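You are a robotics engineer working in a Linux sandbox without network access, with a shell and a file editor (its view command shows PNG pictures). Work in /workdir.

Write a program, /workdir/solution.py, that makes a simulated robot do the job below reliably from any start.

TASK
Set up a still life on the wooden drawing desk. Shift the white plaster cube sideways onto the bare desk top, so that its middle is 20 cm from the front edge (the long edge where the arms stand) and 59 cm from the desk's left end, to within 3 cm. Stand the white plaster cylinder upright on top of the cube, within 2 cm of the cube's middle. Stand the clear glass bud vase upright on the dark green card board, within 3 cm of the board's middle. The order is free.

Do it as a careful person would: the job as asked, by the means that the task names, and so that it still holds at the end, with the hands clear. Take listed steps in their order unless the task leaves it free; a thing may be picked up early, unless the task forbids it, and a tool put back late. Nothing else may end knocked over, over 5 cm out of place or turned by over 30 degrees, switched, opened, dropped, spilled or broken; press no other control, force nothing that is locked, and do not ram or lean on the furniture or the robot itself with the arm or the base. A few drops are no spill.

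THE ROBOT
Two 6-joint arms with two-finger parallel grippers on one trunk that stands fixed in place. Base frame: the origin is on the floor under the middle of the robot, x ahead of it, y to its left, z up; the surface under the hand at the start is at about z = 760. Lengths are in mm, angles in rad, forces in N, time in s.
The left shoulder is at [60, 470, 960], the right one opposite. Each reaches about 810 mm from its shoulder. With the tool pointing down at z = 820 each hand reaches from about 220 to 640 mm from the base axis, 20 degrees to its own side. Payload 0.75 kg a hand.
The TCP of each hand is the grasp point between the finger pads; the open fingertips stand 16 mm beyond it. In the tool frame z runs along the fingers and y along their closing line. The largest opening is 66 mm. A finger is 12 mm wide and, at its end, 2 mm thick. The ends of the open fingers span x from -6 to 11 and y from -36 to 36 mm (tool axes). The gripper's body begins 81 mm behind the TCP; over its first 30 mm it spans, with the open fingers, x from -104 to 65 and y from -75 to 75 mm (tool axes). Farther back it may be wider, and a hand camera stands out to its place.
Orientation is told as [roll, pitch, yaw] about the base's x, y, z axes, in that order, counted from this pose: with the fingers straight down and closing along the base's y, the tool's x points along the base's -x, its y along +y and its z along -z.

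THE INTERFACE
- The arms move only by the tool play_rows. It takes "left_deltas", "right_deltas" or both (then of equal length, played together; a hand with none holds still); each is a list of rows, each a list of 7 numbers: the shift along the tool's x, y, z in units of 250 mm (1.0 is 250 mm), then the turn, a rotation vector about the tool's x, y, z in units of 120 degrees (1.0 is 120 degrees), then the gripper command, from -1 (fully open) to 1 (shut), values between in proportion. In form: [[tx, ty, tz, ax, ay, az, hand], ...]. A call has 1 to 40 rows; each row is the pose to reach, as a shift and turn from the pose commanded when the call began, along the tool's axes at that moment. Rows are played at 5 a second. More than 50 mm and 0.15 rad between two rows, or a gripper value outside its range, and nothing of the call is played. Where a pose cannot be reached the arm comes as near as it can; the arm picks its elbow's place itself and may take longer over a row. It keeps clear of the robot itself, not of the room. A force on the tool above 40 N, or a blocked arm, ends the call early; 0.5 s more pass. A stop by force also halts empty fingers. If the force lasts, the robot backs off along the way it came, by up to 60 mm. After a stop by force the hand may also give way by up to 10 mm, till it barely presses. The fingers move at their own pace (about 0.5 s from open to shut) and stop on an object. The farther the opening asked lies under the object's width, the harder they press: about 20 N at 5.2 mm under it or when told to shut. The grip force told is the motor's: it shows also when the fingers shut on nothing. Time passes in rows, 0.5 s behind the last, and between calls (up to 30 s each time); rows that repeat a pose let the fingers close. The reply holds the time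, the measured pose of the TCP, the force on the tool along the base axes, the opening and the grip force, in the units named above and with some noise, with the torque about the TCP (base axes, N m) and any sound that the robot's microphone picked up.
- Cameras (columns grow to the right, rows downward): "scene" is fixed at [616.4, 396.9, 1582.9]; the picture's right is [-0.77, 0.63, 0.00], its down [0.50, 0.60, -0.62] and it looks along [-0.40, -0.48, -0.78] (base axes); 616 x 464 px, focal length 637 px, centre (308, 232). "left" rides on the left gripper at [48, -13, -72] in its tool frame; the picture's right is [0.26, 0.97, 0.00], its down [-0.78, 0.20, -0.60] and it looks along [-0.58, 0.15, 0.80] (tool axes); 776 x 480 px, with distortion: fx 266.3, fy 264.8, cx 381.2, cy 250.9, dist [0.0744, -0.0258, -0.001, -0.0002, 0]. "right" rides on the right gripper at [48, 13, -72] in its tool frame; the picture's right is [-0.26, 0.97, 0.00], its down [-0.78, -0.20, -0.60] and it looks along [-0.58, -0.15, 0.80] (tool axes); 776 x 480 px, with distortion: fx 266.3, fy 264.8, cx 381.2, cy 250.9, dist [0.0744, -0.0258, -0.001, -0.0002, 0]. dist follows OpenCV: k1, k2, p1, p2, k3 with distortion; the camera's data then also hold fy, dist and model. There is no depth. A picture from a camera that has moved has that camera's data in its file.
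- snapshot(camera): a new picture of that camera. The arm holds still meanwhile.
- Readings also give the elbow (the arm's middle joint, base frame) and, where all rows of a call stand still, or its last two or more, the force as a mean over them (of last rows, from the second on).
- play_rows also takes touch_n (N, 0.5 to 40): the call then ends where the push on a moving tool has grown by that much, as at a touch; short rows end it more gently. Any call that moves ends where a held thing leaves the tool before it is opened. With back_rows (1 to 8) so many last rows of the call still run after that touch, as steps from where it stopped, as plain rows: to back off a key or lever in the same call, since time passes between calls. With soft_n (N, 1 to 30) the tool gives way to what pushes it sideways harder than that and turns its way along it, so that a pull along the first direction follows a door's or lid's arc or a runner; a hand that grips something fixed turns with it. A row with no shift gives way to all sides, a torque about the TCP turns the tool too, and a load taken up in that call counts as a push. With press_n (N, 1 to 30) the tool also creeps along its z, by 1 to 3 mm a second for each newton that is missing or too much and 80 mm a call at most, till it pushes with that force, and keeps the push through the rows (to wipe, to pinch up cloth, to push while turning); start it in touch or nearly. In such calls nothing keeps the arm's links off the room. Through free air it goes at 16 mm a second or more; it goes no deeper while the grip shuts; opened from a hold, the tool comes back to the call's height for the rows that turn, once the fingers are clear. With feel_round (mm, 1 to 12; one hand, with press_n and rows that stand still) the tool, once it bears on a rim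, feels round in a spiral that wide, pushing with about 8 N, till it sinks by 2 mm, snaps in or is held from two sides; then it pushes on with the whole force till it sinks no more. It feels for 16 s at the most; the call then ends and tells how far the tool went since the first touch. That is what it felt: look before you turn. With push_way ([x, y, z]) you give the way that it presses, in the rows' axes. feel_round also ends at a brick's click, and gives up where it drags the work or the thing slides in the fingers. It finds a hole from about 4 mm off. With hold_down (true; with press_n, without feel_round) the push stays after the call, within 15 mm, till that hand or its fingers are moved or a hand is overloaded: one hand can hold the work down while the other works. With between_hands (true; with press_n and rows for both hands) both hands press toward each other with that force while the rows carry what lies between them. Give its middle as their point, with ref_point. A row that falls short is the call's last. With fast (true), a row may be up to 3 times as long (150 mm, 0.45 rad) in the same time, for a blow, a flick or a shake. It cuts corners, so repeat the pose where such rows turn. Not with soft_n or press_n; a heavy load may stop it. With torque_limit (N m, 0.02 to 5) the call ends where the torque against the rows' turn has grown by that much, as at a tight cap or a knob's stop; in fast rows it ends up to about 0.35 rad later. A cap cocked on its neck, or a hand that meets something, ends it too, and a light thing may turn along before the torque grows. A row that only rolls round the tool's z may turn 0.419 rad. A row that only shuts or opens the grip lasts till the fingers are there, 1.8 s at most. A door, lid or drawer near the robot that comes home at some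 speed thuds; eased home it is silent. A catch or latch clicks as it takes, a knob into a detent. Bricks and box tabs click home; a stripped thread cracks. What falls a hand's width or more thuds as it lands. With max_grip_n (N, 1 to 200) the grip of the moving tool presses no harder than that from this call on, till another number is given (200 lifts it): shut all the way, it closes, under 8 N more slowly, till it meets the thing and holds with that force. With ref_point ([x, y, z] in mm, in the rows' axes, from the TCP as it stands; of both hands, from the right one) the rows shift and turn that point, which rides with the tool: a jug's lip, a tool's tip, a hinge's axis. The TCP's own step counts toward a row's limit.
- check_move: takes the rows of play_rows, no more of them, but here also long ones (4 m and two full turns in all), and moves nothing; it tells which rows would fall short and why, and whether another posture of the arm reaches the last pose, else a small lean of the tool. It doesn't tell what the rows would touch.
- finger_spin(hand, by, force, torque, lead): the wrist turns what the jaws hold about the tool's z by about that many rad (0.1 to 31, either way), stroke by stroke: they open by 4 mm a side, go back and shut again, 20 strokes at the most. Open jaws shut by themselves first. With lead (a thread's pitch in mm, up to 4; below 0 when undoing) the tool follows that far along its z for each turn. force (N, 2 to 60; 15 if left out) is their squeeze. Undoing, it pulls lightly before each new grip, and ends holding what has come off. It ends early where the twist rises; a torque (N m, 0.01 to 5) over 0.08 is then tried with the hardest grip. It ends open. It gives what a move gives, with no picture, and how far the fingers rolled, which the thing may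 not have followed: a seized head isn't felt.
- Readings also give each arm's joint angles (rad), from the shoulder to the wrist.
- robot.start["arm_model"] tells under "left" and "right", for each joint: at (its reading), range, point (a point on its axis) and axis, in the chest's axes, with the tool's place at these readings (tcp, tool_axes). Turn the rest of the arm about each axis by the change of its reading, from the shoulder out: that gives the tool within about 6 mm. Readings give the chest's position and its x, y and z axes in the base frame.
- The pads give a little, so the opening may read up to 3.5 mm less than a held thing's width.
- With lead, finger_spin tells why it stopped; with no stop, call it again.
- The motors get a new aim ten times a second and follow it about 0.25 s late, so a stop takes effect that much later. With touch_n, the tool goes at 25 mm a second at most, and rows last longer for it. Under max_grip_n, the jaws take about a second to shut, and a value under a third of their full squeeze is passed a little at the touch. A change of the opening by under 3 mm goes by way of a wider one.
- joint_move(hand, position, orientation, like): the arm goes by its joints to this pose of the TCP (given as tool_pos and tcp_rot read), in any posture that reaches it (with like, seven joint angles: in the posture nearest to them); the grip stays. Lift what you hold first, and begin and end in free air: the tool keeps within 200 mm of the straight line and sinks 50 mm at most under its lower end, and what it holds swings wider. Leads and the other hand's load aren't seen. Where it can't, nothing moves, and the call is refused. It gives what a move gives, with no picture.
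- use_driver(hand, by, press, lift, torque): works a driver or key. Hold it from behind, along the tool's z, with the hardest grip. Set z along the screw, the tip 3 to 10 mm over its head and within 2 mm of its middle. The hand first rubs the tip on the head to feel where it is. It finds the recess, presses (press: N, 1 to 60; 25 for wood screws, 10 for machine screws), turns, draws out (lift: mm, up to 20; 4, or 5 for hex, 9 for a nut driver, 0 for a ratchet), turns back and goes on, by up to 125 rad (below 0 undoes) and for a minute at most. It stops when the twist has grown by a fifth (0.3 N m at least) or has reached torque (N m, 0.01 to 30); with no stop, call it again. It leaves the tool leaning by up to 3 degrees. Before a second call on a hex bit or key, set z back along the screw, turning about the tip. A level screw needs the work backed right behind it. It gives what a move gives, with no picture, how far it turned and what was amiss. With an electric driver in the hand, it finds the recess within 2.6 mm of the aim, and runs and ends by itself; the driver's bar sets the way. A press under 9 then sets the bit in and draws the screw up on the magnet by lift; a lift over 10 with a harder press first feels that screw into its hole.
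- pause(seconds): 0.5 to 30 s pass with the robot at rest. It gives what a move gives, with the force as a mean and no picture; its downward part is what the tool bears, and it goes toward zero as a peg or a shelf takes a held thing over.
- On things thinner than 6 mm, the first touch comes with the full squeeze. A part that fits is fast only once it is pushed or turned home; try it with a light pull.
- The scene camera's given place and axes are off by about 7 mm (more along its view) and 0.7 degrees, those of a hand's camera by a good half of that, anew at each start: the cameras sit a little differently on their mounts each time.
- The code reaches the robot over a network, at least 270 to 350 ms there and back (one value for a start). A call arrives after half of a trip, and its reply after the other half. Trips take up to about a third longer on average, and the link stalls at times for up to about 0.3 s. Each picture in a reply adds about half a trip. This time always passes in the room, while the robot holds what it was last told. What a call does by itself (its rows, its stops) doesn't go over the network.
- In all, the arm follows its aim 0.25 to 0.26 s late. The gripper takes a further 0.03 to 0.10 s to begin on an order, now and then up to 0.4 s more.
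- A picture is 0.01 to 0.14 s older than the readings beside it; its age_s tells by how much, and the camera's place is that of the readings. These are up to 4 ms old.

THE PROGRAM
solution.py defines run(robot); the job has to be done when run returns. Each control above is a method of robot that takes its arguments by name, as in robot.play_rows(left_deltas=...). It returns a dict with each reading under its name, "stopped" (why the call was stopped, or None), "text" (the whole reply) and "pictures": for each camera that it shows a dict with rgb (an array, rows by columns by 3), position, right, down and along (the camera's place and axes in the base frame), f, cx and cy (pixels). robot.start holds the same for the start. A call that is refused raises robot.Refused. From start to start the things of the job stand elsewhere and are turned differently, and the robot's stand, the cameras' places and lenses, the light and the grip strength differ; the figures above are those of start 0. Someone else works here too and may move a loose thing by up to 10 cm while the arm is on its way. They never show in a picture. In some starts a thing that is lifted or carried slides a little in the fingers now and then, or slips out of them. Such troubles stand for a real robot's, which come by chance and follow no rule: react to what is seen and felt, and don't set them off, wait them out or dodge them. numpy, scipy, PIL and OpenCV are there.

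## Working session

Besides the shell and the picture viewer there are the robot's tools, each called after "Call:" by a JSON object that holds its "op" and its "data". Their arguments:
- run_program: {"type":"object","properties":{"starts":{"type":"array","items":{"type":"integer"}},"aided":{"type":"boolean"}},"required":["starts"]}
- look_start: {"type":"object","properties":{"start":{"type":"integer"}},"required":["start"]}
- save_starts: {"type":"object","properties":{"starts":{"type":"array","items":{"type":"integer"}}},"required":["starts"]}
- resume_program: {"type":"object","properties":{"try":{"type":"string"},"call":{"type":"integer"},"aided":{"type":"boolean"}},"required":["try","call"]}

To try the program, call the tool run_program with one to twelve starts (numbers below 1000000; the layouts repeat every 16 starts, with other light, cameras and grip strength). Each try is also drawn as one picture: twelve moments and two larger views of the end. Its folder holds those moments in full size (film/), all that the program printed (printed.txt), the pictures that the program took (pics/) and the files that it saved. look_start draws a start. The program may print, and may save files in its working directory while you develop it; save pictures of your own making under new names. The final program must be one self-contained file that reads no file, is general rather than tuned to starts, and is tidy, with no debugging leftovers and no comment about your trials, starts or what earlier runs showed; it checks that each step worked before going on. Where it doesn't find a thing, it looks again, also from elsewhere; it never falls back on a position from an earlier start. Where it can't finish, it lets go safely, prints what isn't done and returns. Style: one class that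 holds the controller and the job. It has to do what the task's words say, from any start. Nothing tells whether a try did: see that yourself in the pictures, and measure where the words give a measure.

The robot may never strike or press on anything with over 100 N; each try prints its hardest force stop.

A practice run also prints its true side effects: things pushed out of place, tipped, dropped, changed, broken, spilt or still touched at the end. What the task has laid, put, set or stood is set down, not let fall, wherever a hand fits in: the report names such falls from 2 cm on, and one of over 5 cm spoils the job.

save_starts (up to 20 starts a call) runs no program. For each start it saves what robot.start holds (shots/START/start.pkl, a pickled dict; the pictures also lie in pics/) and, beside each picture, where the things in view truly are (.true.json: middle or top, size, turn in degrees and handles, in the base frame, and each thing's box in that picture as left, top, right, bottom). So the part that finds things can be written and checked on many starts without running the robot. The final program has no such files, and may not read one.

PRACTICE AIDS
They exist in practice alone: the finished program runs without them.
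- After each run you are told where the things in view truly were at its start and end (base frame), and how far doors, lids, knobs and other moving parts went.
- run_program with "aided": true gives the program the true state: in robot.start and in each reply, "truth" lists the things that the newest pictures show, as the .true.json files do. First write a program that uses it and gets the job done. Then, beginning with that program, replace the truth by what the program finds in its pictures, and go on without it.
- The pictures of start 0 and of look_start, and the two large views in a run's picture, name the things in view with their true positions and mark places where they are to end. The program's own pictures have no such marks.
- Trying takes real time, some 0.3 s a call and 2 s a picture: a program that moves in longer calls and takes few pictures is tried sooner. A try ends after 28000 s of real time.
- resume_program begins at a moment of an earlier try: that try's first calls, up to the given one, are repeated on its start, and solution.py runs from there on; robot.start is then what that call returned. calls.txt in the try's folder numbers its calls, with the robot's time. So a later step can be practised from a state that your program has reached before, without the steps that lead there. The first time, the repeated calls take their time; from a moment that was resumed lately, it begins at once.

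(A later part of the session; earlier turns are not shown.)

View /workdir/view/left0.png

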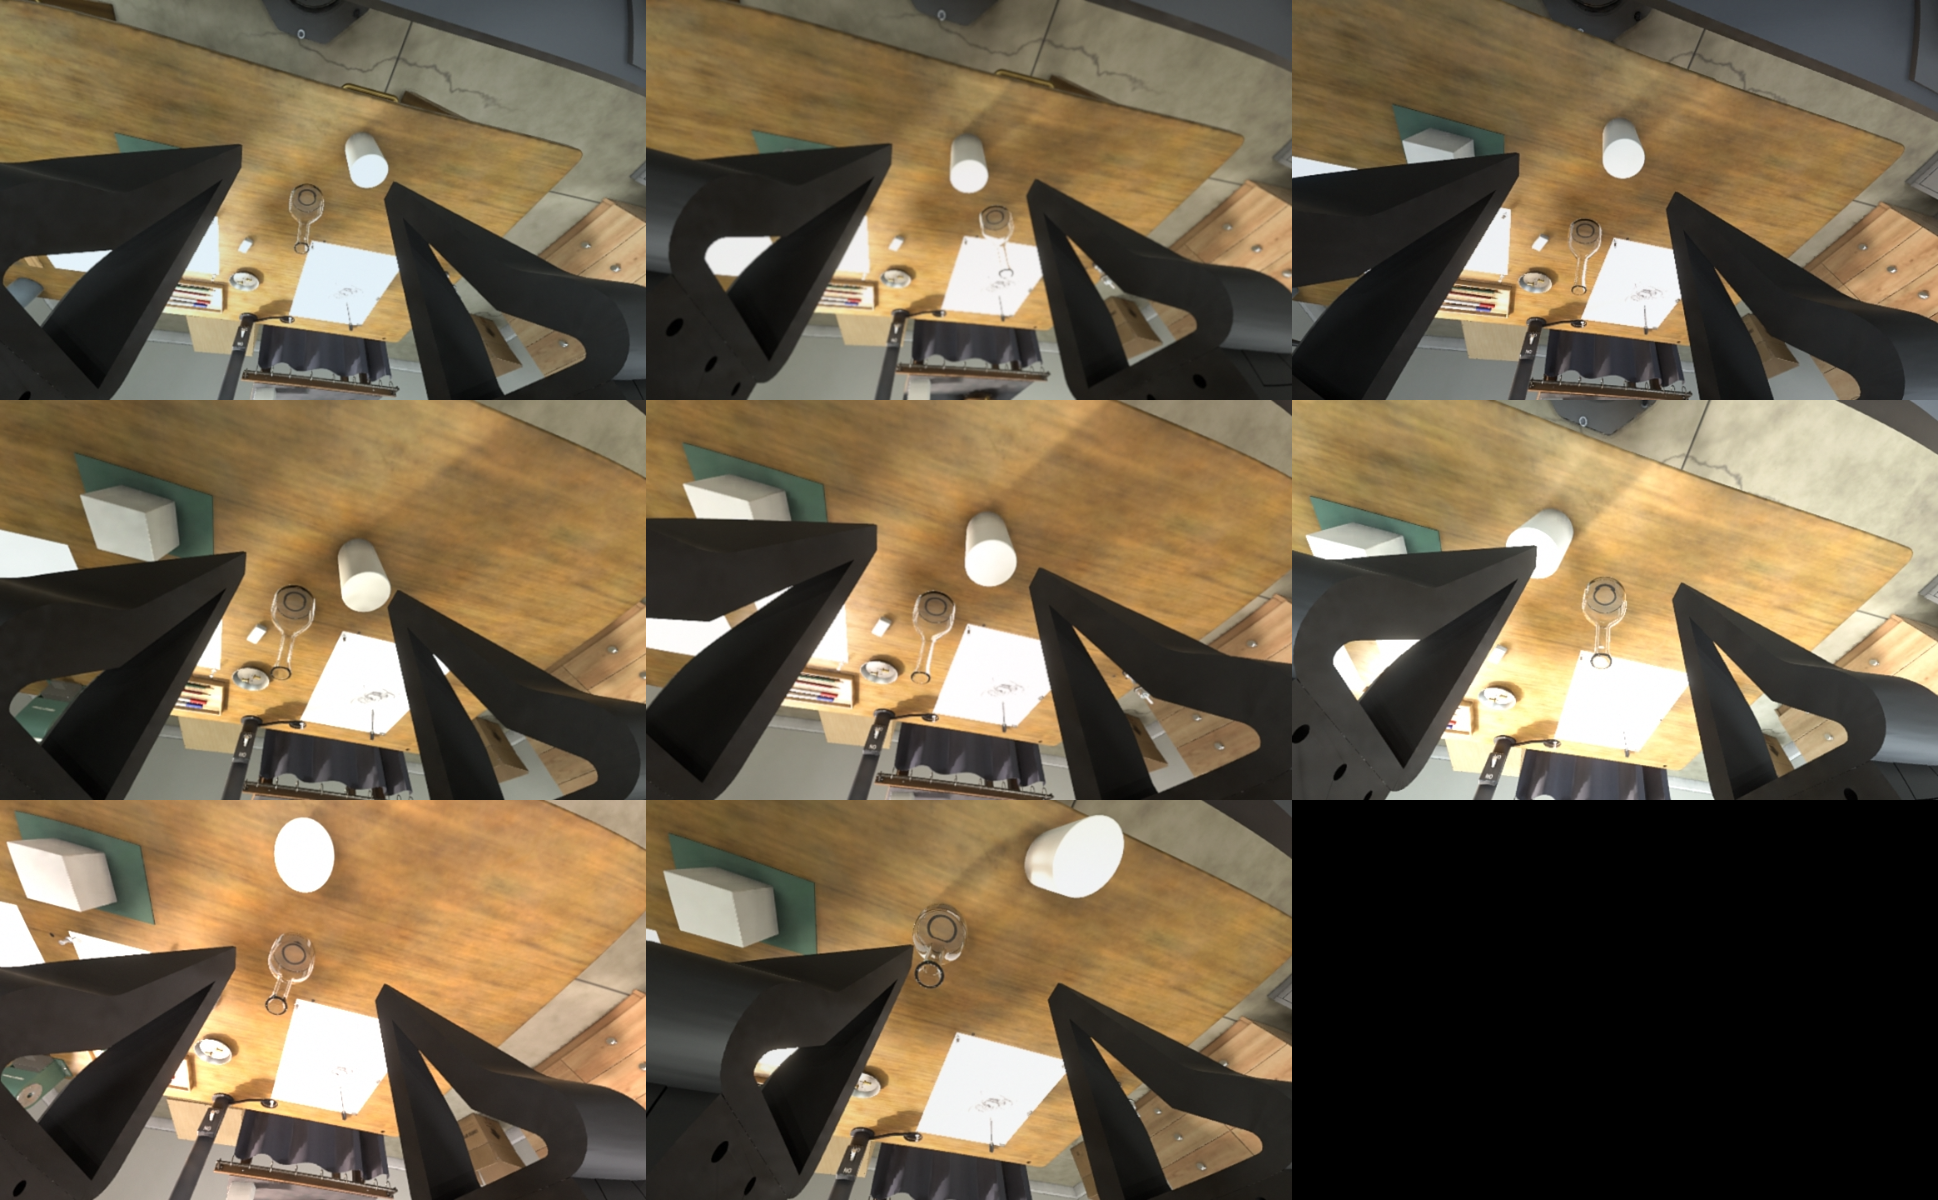

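```bash
cd /workdir; cat > dev/base.py <<'E'
import numpy as np, cv2, pickle, time
from scipy.spatial.transform import Rotation as Rot

DOWN = np.diag([-1.0, 1.0, -1.0])
def rv(v): return Rot.from_rotvec(v).as_matrix()
def tovec(R): return Rot.from_matrix(R).as_rotvec()
def orient(yaw, tilt):
    return rv([0,0,np.radians(yaw)]) @ rv([0,-np.radians(tilt),0]) @ DOWN

class X:
    def __init__(s, robot):
        s.robot=robot; s.last=robot.start; s.grip={'left':-1.,'right':-1.}; s.log=[('start',robot.start)]
    def pose(s,h):
        return np.array(s.last[h+'_tool_pos'],float), Rot.from_euler('xyz',s.last[h+'_tcp_rot']).as_matrix()@DOWN
    def move(s,h,p,R=None,step=30.,**kw):
        p0,R0=s.pose(h)
        if R is None: R=R0
        d=R0.T@(np.array(p)-p0); w=tovec(R0.T@R)
        n=int(max(2,np.ceil(np.linalg.norm(d)/step*1.5),np.ceil(np.linalg.norm(w)/0.09)))
        n=min(n,40)
        u=np.arange(1,n+1)/n; u=u*u*(3-2*u)
        rows=[[*(d*t/250),*(w*t/np.radians(120)),s.grip[h]] for t in u]
        s.last=s.robot.play_rows(**{h+'_deltas':[[float(x) for x in r] for r in rows]},**kw)
        p1,R1=s.pose(h)
        print(h,'t',s.last['time_s'],'to',np.round(p),'err',np.round(p1-p,1),np.round(np.degrees(tovec(R1@R.T)),1),'F',s.last[h+'_force'],s.last['stopped'],list(s.last.get('pictures',{})))
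    def jaws(s,h,g,**kw):
        s.grip[h]=g
        s.last=s.robot.play_rows(**{h+'_deltas':[[0,0,0,0,0,0,g]]*2},**kw)
        print(h,'grip',g,s.last[h+'_grip_width'],s.last[h+'_grip_force'])
    def snap(s,c,tag=''):
        r=s.robot.snapshot(camera=c)
        m=dict(s.last); m.update(r)
        s.log.append((tag,m)); return r
    def save(s): pickle.dump(s.log,open('log.pkl','wb'))
E
cat dev/base.py > solution.py; cat >> solution.py <<'E'

def run(robot):
    x=X(robot)
    r=x.snap('scene'); print(r.keys(), r['text'])
    for h in ('left','right'):
        for g in (0.,1.,-1.):
            x.jaws(h,g); x.snap(h,'jaw')
    print(x.last['text'])
    x.move('left',[300,300,1080],orient(0,0)); x.snap('left')
    for p,y,t in [([400,-200,1000],0,0),([470,-160,920],0,0),([470,-160,870],0,0),([450,-160,880],0,30),([470,-200,900],45,20),([480,-180,900],90,0),([480,-200,880],90,30),([480,-220,880],90,45),([470,-60,900],90,30),([400,-200,1000],0,-30),([400,-200,1000],0,0),([300,-400,1050],0,0)]:
        x.move('right',p,orient(y,t)); x.move('right',p,orient(y,t)); x.snap('right')
    for p,y,t in [([350,500,1000],0,0),([350,550,900],0,0),([350,550,900],0,-30),([350,300,1020],-30,0),([400,100,1020],-45,20),([400,-50,1000],-56,60),([450,-120,950],-56,60),([400,100,1020],-45,20),([420,170,960],-45,50),([300,300,1080],0,0)]:
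        x.move('left',p,orient(y,t)); x.move('left',p,orient(y,t)); x.snap('left')
    x.snap('scene')
    x.save()
E
```

```text
(no output)
```

Call:
{"op": "run_program", "data": {"starts": [0], "aided": true}}

```text
start 0: the program ran to its end; ended at 113 s after 82 calls; force stops 0; side effects: none; picture: runs/002_start0/film.png
truly, at the start (base frame, mm): plaster cube middle [480.0, -160.0, 792.0], turned -90.0 degrees; desk front strip top [405.0, -115.0, 760.0], turned -90.0 degrees; plaster cylinder middle [350.0, 184.0, 810.0], turned -174.0 degrees; bud vase middle [478.0, 113.0, 835.0], turned 112.0 degrees; mount board middle [480.0, -160.0, 761.0], turned -90.0 degrees; push pin middle [588.0, -211.0, 773.0], turned -90.0 degrees; push pin middle [588.0, -79.0, 773.0], turned -90.0 degrees
truly, at the end (base frame, mm): plaster cube middle [480.0, -160.0, 792.0], turned -90.0 degrees; desk front strip top [405.0, -115.0, 760.0], turned -90.0 degrees; plaster cylinder middle [350.0, 184.0, 810.0], turned -174.0 degrees; bud vase middle [478.0, 113.0, 835.0], turned 112.0 degrees; mount board middle [480.0, -160.0, 761.0], turned -90.0 degrees; tool drawer middle [475.0, -420.0, 665.0], slid to 0.0 (shut 0.0, open 300.0); push pin middle [588.0, -211.0, 773.0], turned -90.0 degrees
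truly, parts that move: tool drawer slides from 0 (shut) to 300 (open) mm: 0 at the start, 0 to 0 on the way, 0 at the end; pen drawer slides from 0 (shut) to 300 (open) mm: 0 at the start, 0 to 0 on the way, 0 at the end
rr [  0.8   2.9 -12.3] [-0.3  0.9  0.7] F [-7.3, -4.0, -7.3] None []
right t 58.0 to [ 400 -200 1000] err [ 1.1 -0.1 -5.4] [-0.2  0.6 -0.3] F [6.7, 4.6, -5.0] None []
right t 60.5 to [ 400 -200 1000] err [ 1.5 -0.2  6.2] [ 0.2 -0.3 -0.5] F [17.7, 12.6, 5.8] None []
right t 61.8 to [ 400 -200 1000] err [-1.   0.   0.8] [-0.1 -0.2 -0.3] F [17.2, 12.1, 3.4] None []
right t 65.6 to [ 300 -400 1050] err [ 1.6 -1.3  1.5] [ 1.  -1.1  0.2] F [12.0, 5.1, 5.9] None []
right t 66.8 to [ 300 -400 1050] err [-2.7 -1.7  1.4] [0.6 0.  0.2] F [1.8, -0.7, -0.8] None []
left t 70.5 to [ 350  500 1000] err [ 0.8 -1.5  6.5] [-1.  -0.9 -0.3] F [0.0, -0.9, 6.5] None []
left t 71.8 to [ 350  500 1000] err [ 0.4  0.8 -0.1] [-0.1 -0.2  0.2] F [0.2, 1.5, 6.6] None []
left t 74.4 to [350 550 900] err [ 1.3 -1.5  0. ] [0.1 0.2 0.1] F [2.2, -0.9, 6.9] None []
left t 75.7 to [350 550 900] err [-0.1  0.  -2.4] [-0.1  0.1 -0.4] F [2.9, 0.2, 6.7] None []
left t 78.2 to [350 550 900] err [-4.   1.5 -2. ] [-0.2  0.2  0.3] F [-14.4, -2.2, -1.5] None []
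left t 79.5 to [350 550 900] err [-1.  -0.4 -0.7] [-0.1  0.2 -0.2] F [-8.0, -0.5, 1.6] None []
left t 83.6 to [ 350  300 1020] err [  1.    2.2 -12.3] [1.6 1.7 0.2] F [0.5, -0.1, -6.1] None []
left t 84.9 to [ 350  300 1020] err [ 1.3  0.2 -1.6] [ 0.6  0.1 -0. ] F [2.5, -0.5, -6.3] None []
left t 88.6 to [ 400  100 1020] err [-1.5  0.8 16.7] [-0.9 -1.4  0.2] F [-9.0, 10.1, -2.4] None []
left t 89.9 to [ 400  100 1020] err [ 0.8 -2.7  4.6] [-0.2 -0.7 -0.3] F [-3.3, 2.2, 3.9] None []
left t 93.0 to [ 400  -50 1000] err [-0.1  0.2  0.3] [-0.1 -0.1  0. ] F [-0.7, -1.3, 6.1] None []
left t 94.2 to [ 400  -50 1000] err [-0.2 -0.2 -0.9] [-0.1 -0.  -0.1] F [-1.6, 0.0, 5.0] None []
left t 96.5 to [ 450 -120  950] err [-3.4  0.1 -6. ] [ 0.4  0.4 -0.1] F [-12.3, 19.9, -0.7] None []
left t 97.8 to [ 450 -120  950] err [ 1.7 -1.   0.7] [ 0.   0.3 -0.2] F [-14.0, 19.9, -0.4] None []
left t 101.5 to [ 400  100 1020] err [  2.1  -0.9 -16.5] [0.8 0.8 0.1] F [11.3, -12.5, 0.2] None []
left t 102.8 to [ 400  100 1020] err [-0.8  2.3 -4.2] [0.5 0.5 0.2] F [2.2, -1.1, -8.4] None []
left t 105.4 to [420 170 960] err [ 0.8 -4.3  7.6] [-0.5 -0.6 -0.8] F [11.9, -9.5, -3.0] None []
left t 106.6 to [420 170 960] err [-0.3  0.   2.9] [-0.7 -0.1  0.2] F [9.3, -8.0, -1.6] None []
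left t 110.6 to [ 300  300 1080] err [-1.8  1.  -2.3] [0.3 0.1 0.2] F [-1.5, -0.5, -8.5] None []
left t 111.8 to [ 300  300 1080] err [-1.1  0.4  1.2] [ 0.1 -0.1  0.3] F [-1.1, 0.6, -7.8] None []
```

```bash
cd /workdir; ls runs/002_start0 runs/002_start0/pics | head -60; head -72 runs/002_start0/printed.txt | cut -c1-250
```

```text
runs/002_start0:
calls.txt
film
film.png
log.pkl
pics
printed.txt
solution.py

runs/002_start0/pics:
000_left.json
000_left.png
000_right.json
000_right.png
000_scene.json
000_scene.png
001_scene.json
001_scene.png
003_left.json
003_left.png
005_left.json
005_left.png
008_left.json
008_left.png
010_right.json
010_right.png
012_right.json
012_right.png
015_right.json
015_right.png
017_left.json
017_left.png
021_right.json
021_right.png
025_right.json
025_right.png
028_right.json
028_right.png
032_right.json
032_right.png
036_right.json
036_right.png
039_right.json
039_right.png
043_right.json
043_right.png
046_right.json
046_right.png
050_right.json
050_right.png
054_right.json
054_right.png
058_right.json
058_right.png
062_right.json
062_right.png
065_left.json
065_left.png
069_left.json
069_left.png
dict_keys(['stopped', 'text', 'taken', 'truth', 'pictures']) taken
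left grip 0.0 33.4 0.1
left grip 1.0 0.0 15.8
left grip -1.0 66.1 0.0
right grip 0.0 33.1 0.0
right grip 1.0 0.1 16.6
right grip -1.0 65.4 0.1
time_s: 12.4
left_tool_pos: [273.8, 96.0, 1081.4]
left_tcp_rot: [0.012, 0.007, -0.002]
left_force: [-0.2, 2.0, 0.7]
left_mean force: [-0.52, 0.62, -0.03]
left_ft_torque: [-0.04, -0.12, 0.04]
left_grip_width: 66.1
left_grip_force: 0.1
left_joint angles: [1.051, 0.271, 0.0, 1.14, 0.0, 1.745, 1.049]
left_elbow: [125.7, 352.3, 1232.2]
right_tool_pos: [303.0, -183.6, 1074.2]
right_tcp_rot: [-0.008, 0.007, 0.002]
right_force: [-1.2, -0.9, -0.6]
right_mean force: [-0.62, -0.62, -0.16]
right_ft_torque: [-0.01, -0.02, 0.0]
right_grip_width: 65.4
right_grip_force: 0.1
right_joint angles: [0.867, 0.065, 0.0, 1.445, 0.0, 1.644, 0.866]
right_elbow: [111.3, -410.9, 1256.0]
right joints allow a turn about the tool's z of: [2.094, -3.84]
chest position: [-0.0, -0.0, 959.9]
chest axes: [[1.0, 0.0, 0.0], [0.0, 1.0, 0.0], [0.0, 0.0, 1.0]]
left t 15.9 to [ 300  300 1080] err [ 1.7 -1.7 -4.5] [0.3 0.7 0.1] F [11.3, -10.1, 6.9] None []
right t 18.7 to [ 400 -200 1000] err [-4.3 -1.4  2.3] [-0.3  0.4  0.1] F [-14.8, -10.8, -4.7] None []
right t 19.9 to [ 400 -200 1000] err [1.1 1.3 0. ] [ 0.5 -0.4 -0.1] F [-11.0, -7.8, -2.6] None []
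right t 22.4 to [ 470 -160  920] err [-1.9 -2.1 -0.4] [-0.3  0.3 -0.1] F [-18.1, -12.7, -2.5] None []
right t 23.7 to [ 470 -160  920] err [ 2.1  0.8 -0.7] [-0.  -0.1 -0.1] F [-11.2, -8.7, -0.1] None []
right t 25.7 to [ 470 -160  870] err [4.5 2.6 5.4] [ 0.5 -0.7 -0.1] F [4.8, 3.4, 6.2] None []
right t 26.9 to [ 470 -160  870] err [ 0.1 -0.6 -1.9] [0.  0.  0.1] F [-4.0, -3.1, 2.1] None []
right t 29.5 to [ 450 -160  880] err [ -0.9  -3.2 -17.5] [-1.5  2.  -0.4] F [13.4, 13.4, -4.5] None []
right t 30.7 to [ 450 -160  880] err [0.2 0.2 1.2] [ 0.  -0.4  0. ] F [12.5, 11.5, -4.7] None []
right t 33.8 to [ 470 -200  900] err [-5.1  0.7  0.1] [0.5 0.1 0.5] F [-4.5, -2.5, -6.5] None []
right t 35.1 to [ 470 -200  900] err [-0.8  0.1  5.9] [ 0.2 -0.4  0.2] F [-10.8, -6.2, -3.8] None []
right t 38.5 to [ 480 -180  900] err [ 4.3 -0.9  7.4] [ 0.6 -0.7 -0.6] F [-19.6, -14.5, -2.9] None []
right t 39.7 to [ 480 -180  900] err [3.3 0.6 4.4] [ 0.3 -0.6  0.1] F [2.2, 1.1, 6.2] None []
right t 42.3 to [ 480 -200  880] err [ -5.1   1.5 -20.1] [-1.2  1.9  0.5] F [19.6, 8.8, -4.7] None []
right t 43.5 to [ 480 -200  880] err [-1.4 -0.8 -1.6] [-0.   0.4  0.2] F [8.3, 4.7, -6.6] None []
right t 45.5 to [ 480 -220  880] err [3.2 1.5 6.6] [ 0.3 -0.8 -0.3] F [15.3, 4.6, -4.0] None []
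right t 46.8 to [ 480 -220  880] err [0.7 0.  4.8] [ 0.5 -0.7  0.2] F [11.1, 3.0, -1.8] None []
right t 49.9 to [470 -60 900] err [-0.6 -4.   5.6] [-0.1 -0.3 -0.3] F [-17.9, -13.5, -1.7] None []
right t 51.1 to [470 -60 900] err [-0.6 -0.3 -0.7] [-0.3 -0.   0. ] F [-17.7, -13.5, -0.8] None []
right t 56.7 to [ 400 -200 1000] err [  0.8   2.9 -12.3] [-0.3  0.9  0.7] F [-7.3, -4.0, -7.3] None []
right t 58.0 to [ 400 -200 1000] err [ 1.1 -0.1 -5.4] [-0.2  0.6 -0.3] F [6.7, 4.6, -5.0] None []
right t 60.5 to [ 400 -200 1000] err [ 1.5 -0.2  6.2] [ 0.2 -0.3 -0.5] F [17.7, 12.6, 5.8] None []
right t 61.8 to [ 400 -200 1000] err [-1.   0.   0.8] [-0.1 -0.2 -0.3] F [17.2, 12.1, 3.4] None []
right t 65.6 to [ 300 -400 1050] err [ 1.6 -1.3  1.5] [ 1.  -1.1  0.2] F [12.0, 5.1, 5.9] None []
right t 66.8 to [ 300 -400 1050] err [-2.7 -1.7  1.4] [0.6 0.  0.2] F [1.8, -0.7, -0.8] None []
left t 70.5 to [ 350  500 1000] err [ 0.8 -1.5  6.5] [-1.  -0.9 -0.3] F [0.0, -0.9, 6.5] None []
left t 71.8 to [ 350  500 1000] err [ 0.4  0.8 -0.1] [-0.1 -0.2  0.2] F [0.2, 1.5, 6.6] None []
left t 74.4 to [350 550 900] err [ 1.3 -1.5  0. ] [0.1 0.2 0.1] F [2.2, -0.9, 6.9] None []
left t 75.7 to [350 550 900] err [-0.1  0.  -2.4] [-0.1  0.1 -0.4] F [2.9, 0.2, 6.7] None []
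left t 78.2 to [350 550 900] err [-4.   1.5 -2. ] [-0.2  0.2  0.3] F [-14.4, -2.2, -1.5] None []
left t 79.5 to [350 550 900] err [-1.  -0.4 -0.7] [-0.1  0.2 -0.2] F [-8.0, -0.5, 1.6] None []
left t 83.6 to [ 350  300 1020] err [  1.    2.2 -12.3] [1.6 1.7 0.2] F [0.5, -0.1, -6.1] None []
left t 84.9 to [ 350  300 1020] err [ 1.3  0.2 -1.6] [ 0.6  0.1 -0. ] F [2.5, -0.5, -6.3] None []
left t 88.6 to [ 400  100 1020] err [-1.5  0.8 16.7] [-0.9 -1.4  0.2] F [-9.0, 10.1, -2.4] None []
left t 89.9 to [ 400  100 1020] err [ 0.8 -2.7  4.6] [-0.2 -0.7 -0.3] F [-3.3, 2.2, 3.9] None []
left t 93.0 to [ 400  -50 1000] err [-0.1  0.2  0.3] [-0.1 -0.1  0. ] F [-0.7, -1.3, 6.1] None []
left t 94.2 to [ 400  -50 1000] err [-0.2 -0.2 -0.9] [-0.1 -0.  -0.1] F [-1.6, 0.0, 5.0] None []
left t 96.5 to [ 450 -120  950] err [-3.4  0.1 -6. ] [ 0.4  0.4 -0.1] F [-12.3, 19.9, -0.7] None []
left t 97.8 to [ 450 -120  950] err [ 1.7 -1.   0.7] [ 0.   0.3 -0.2] F [-14.0, 19.9, -0.4] None []
left t 101.5 to [ 400  100 1020] err [  2.1  -0.9 -16.5] [0.8 0.8 0.1] F [11.3, -12.5, 0.2] None []
left t 102.8 to [ 400  100 1020] err [-0.8  2.3 -4.2] [0.5 0.5 0.2] F [2.2, -1.1, -8.4] None []
left t 105.4 to [420 170 960] err [ 0.8 -4.3  7.6] [-0.5 -0.6 -0.8] F [11.9, -9.5, -3.0] None []
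left t 106.6 to [420 170 960] err [-0.3  0.   2.9] [-0.7 -0.1  0.2] F [9.3, -8.0, -1.6] None []
```

View /workdir/runs/002_start0/film.png

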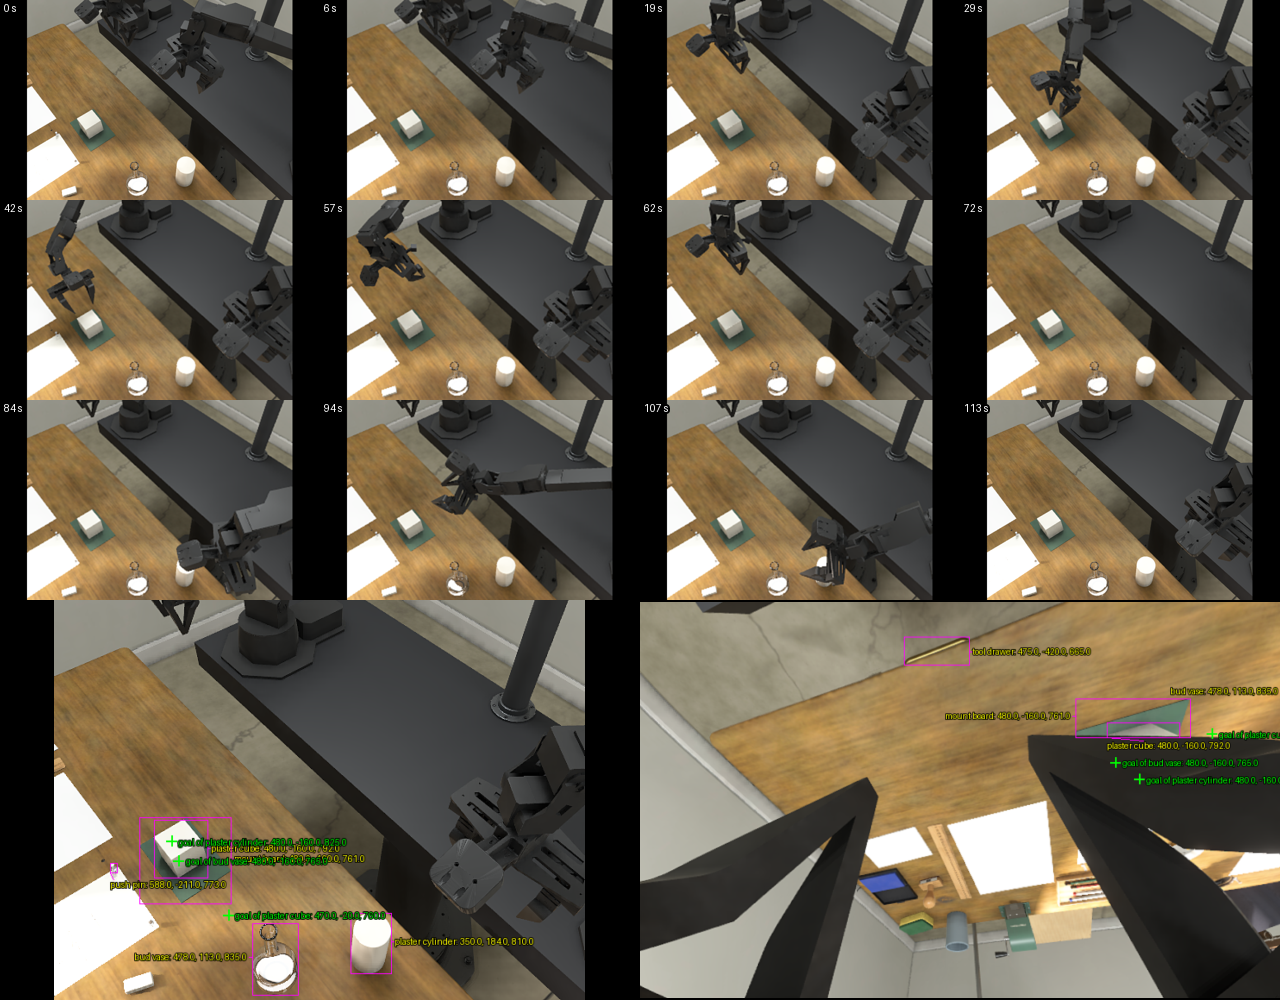

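```bash
cd /workdir; cat > dev/vis.py <<'E'
import numpy as np, cv2, pickle, json
def camRt(p):
    R=np.array([p['right'],p['down'],p['along']],float).T
    u,_,v=np.linalg.svd(R); return u@v, np.array(p['position'],float)
def proj(p,X,R=None,t=None):
    if R is None: R,t=camRt(p)
    c=(np.asarray(X,float)-t)@R
    x=c[...,0]/c[...,2]; y=c[...,1]/c[...,2]
    if 'dist' in p:
        k1,k2,p1,p2,k3=p['dist']; r2=np.minimum(x*x+y*y,3.5); f=1+k1*r2+k2*r2*r2
        x,y=x*f+2*p1*x*y+p2*(r2+2*x*x), y*f+p1*(r2+2*y*y)+2*p2*x*y
    o=np.stack([p['f']*x+p['cx'],p.get('fy',p['f'])*y+p['cy']],-1)
    o[c[...,2]<5]=np.nan
    return o
def seg(a,b,n=20): return np.linspace(a,b,n)
def wire(th):
    out=[]
    for t in th:
        if t['name'] in('plaster cube','mount board'):
            c=np.array(t['centre']); s=np.array(t['size'])/2; a=np.radians(t['yaw']); R=np.array([[np.cos(a),-np.sin(a),0],[np.sin(a),np.cos(a),0],[0,0,1]])
            for i in range(3):
                for u in(-1,1):
                    for v in(-1,1):
                        e=np.roll([1,u,v],i)*s; f=np.roll([-1,u,v],i)*s
                        out.append(seg(c+R@e,c+R@f))
        a=np.linspace(0,2*np.pi,40)
        if t['name']=='plaster cylinder':
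            for z in(-50,50): out.append(np.array(t['centre'])+np.c_[27*np.cos(a),27*np.sin(a),z+0*a])
        if t['name']=='bud vase':
            for r,z in((30,-75),(11,75)): out.append(np.array(t['centre'])+np.c_[r*np.cos(a),r*np.sin(a),z+0*a])
        if t['name']=='desk front strip':
            x=t['top'][0]-135; y=t['top'][1]+685
            out.append(seg([x,y,760],[x,y-1400,760],200)); out.append(seg([x,y,760],[x+700,y,760],100))
    return out
def draw(im,uv,col=(255,0,0)):
    for u in uv:
        if np.isfinite(u).all() and 0<=u[0]<im.shape[1]-1 and 0<=u[1]<im.shape[0]-1: cv2.circle(im,(int(round(u[0])),int(round(u[1]))),1,col,-1)
def sheet(ims,name,cols=3,w=None):
    if w: ims=[cv2.resize(i,(w,int(w*i.shape[0]/i.shape[1])),interpolation=cv2.INTER_AREA) for i in ims]
    H=max(i.shape[0] for i in ims); W=max(i.shape[1] for i in ims)
    ims=[np.pad(i,((0,H-i.shape[0]),(0,W-i.shape[1]),(0,0))) for i in ims]
    while len(ims)%cols: ims.append(ims[0]*0)
    cv2.imwrite(f'view/{name}.png',np.vstack([np.hstack(ims[i:i+cols]) for i in range(0,len(ims),cols)])[:,:,::-1])
E
cat > dev/a.py <<'E'
import sys; sys.path.insert(0,'dev')
from vis import *
L=pickle.load(open('runs/002_start0/log.pkl','rb'))
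th=json.load(open('shots/0/pics/000_scene.true.json'))['things']
print(L[0][1]['truth'][:2] if isinstance(L[0][1]['truth'],list) else L[0][1]['truth'])
ims={'left':[],'right':[],'jaw':[],'scene':[]}
for tag,r in L[1:]:
    for c,p in r['pictures'].items():
        im=p['rgb'].copy()
        if tag!='jaw':
            for w in wire(th): draw(im,proj(p,w))
        ims[tag or c].append(im)
sheet(ims['right'][:9],'r',3,600); sheet(ims['left'][1:10],'l',3,600); sheet(ims['jaw'],'j',3,500)
E
python3 dev/a.py
```

```text
[{'name': 'plaster cube', 'centre': [480.0, -160.0, 792.0], 'size': [60.0, 60.0, 60.0], 'yaw': -90.0, 'tilt': 0, 'foot_top_z': [762.0, 822.0]}, {'name': 'desk front strip', 'top': [405.0, -115.0, 760.0], 'size': [1240.0, 240.0], 'yaw': -90.0}]
```

View /workdir/view/r.png

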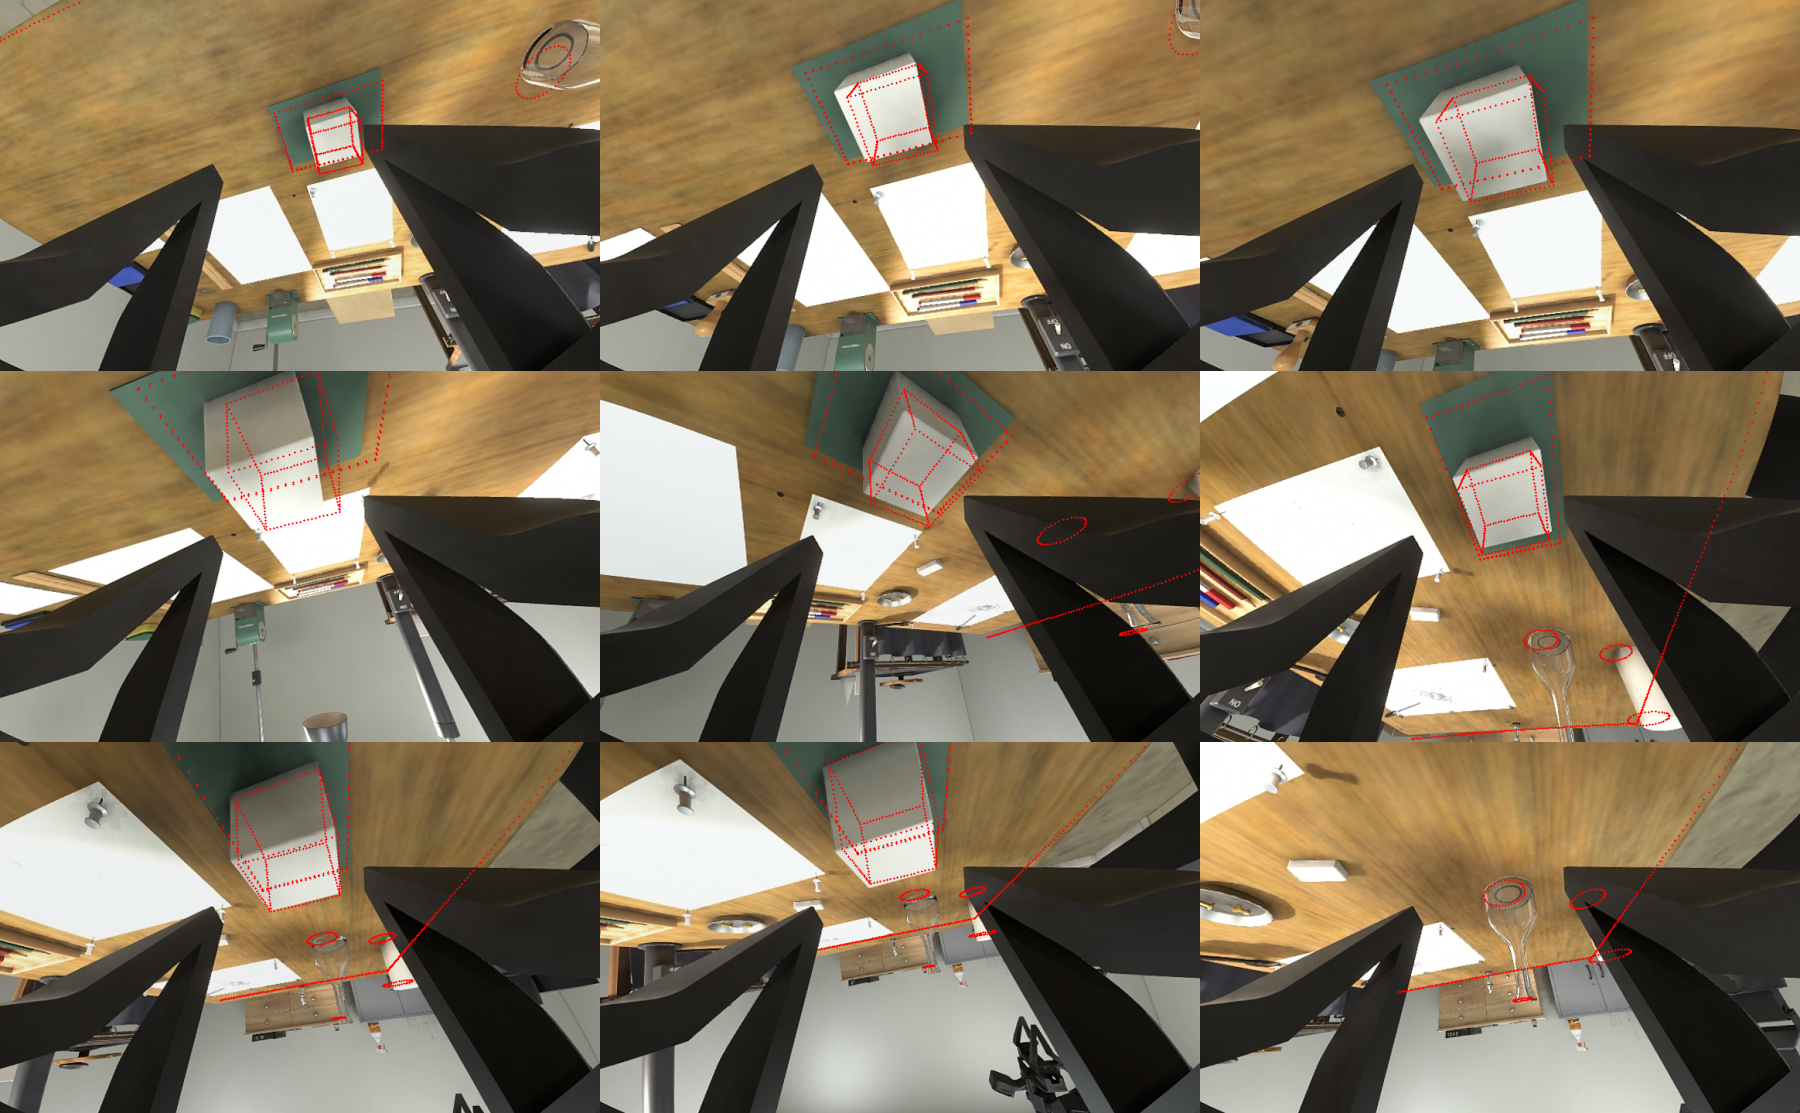

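View /workdir/view/l.png

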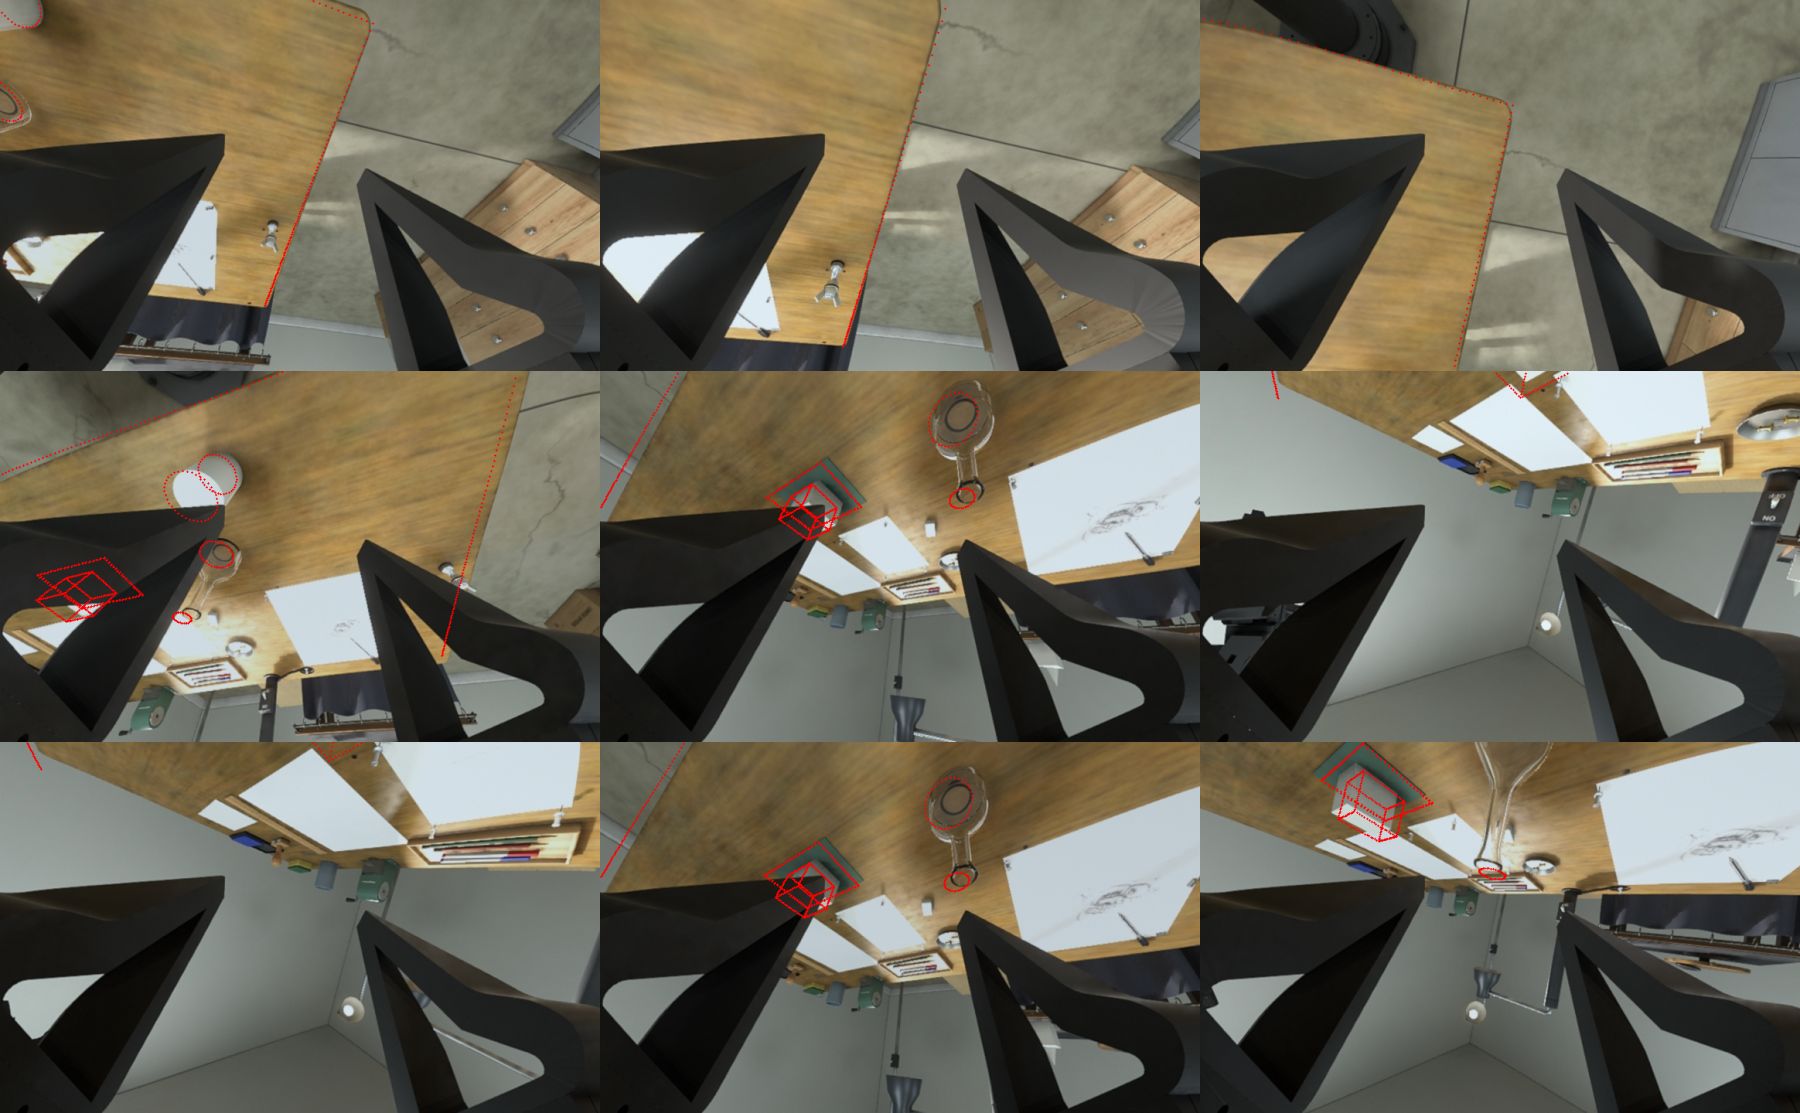

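View /workdir/view/j.png

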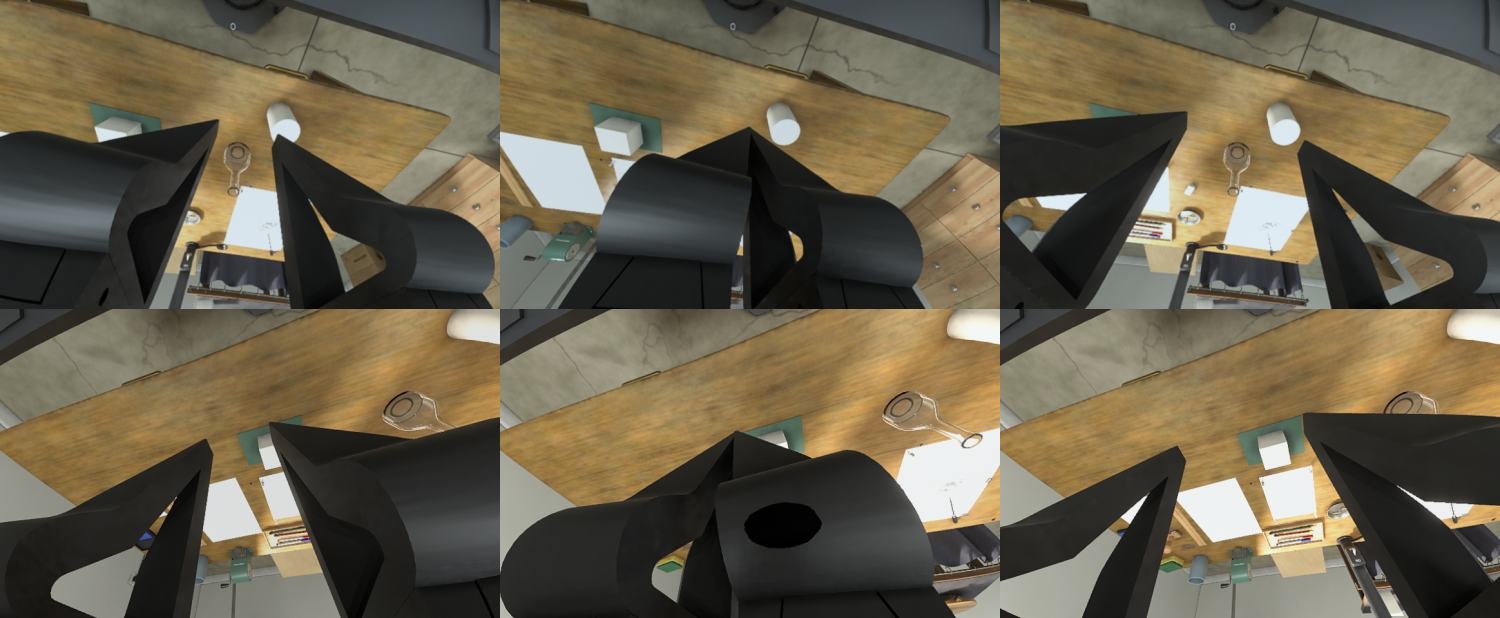

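```bash
cd /workdir; cat > dev/a.py <<'E'
import sys; sys.path.insert(0,'dev')
from vis import *
from base import *
for s in range(4):
    d=pickle.load(open(f'shots/{s}/start.pkl','rb'))
    for h in('left','right'):
        p=np.array(d[h+'_tool_pos']);R=Rot.from_euler('xyz',d[h+'_tcp_rot']).as_matrix()@DOWN
        P=d['pictures'][h]
        Rc,t=camRt(P)
        print(s,h,np.round(R.T@(t-p),1),np.round((R.T@Rc).T,3).tolist(),P['f'],P['cx'],P['cy'],P['dist'])
L=pickle.load(open('runs/002_start0/log.pkl','rb'))
ims=[]
d=L[0][1]
for h in('left','right'):
    p=np.array(d[h+'_tool_pos']);R=Rot.from_euler('xyz',d[h+'_tcp_rot']).as_matrix()@DOWN
    P=d['pictures'][h]
    im=(255*(P['rgb']/255.)**0.5).astype(np.uint8)
    for y in(-33,33):
        for x in (-6,6):
            draw(im,proj(P,p+seg([x,y,16],[x,y,-40],15)@R.T),(255,0,0) if x>0 else (0,255,0))
    ims.append(cv2.resize(im[100:480,60:716],None,fx=1.4,fy=1.4,interpolation=cv2.INTER_CUBIC))
sheet(ims,'j',2)
E
python3 dev/a.py
```

```text
0 left [ 47.8 -13.  -71.5] [[0.256, 0.967, -0.002], [-0.776, 0.204, -0.597], [-0.577, 0.154, 0.802]] 266.3 381.2 250.9 [ 0.0744 -0.0258 -0.001  -0.0002  0.    ]
0 right [ 47.2  12.6 -72.3] [[-0.255, 0.967, 0.001], [-0.776, -0.204, -0.597], [-0.577, -0.153, 0.802]] 266.3 381.2 250.9 [ 0.0744 -0.0258 -0.001  -0.0002  0.    ]
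1 left [ 48.4 -13.  -71.7] [[0.256, 0.967, 0.001], [-0.776, 0.206, -0.596], [-0.577, 0.152, 0.803]] 266.3 381.2 250.9 [ 0.0744 -0.0258 -0.001  -0.0002  0.    ]
1 right [ 48.9  13.2 -72.4] [[-0.256, 0.967, -0.001], [-0.776, -0.206, -0.596], [-0.577, -0.152, 0.803]] 266.3 381.2 250.9 [ 0.0744 -0.0258 -0.001  -0.0002  0.    ]
2 left [ 48.1 -12.3 -71.7] [[0.255, 0.967, 0.0], [-0.776, 0.205, -0.596], [-0.577, 0.152, 0.803]] 266.3 381.2 250.9 [ 0.0744 -0.0258 -0.001  -0.0002  0.    ]
2 right [ 47.5  13.4 -72.6] [[-0.257, 0.966, 0.001], [-0.776, -0.206, -0.597], [-0.577, -0.154, 0.802]] 266.3 381.2 250.9 [ 0.0744 -0.0258 -0.001  -0.0002  0.    ]
3 left [ 48.3 -12.4 -71.8] [[0.258, 0.966, -0.0], [-0.775, 0.207, -0.597], [-0.577, 0.154, 0.802]] 266.3 381.2 250.9 [ 0.0744 -0.0258 -0.001  -0.0002  0.    ]
3 right [ 46.8  13.  -71.2] [[-0.255, 0.967, -0.001], [-0.776, -0.206, -0.596], [-0.577, -0.151, 0.803]] 266.3 381.2 250.9 [ 0.0744 -0.0258 -0.001  -0.0002  0.    ]
```

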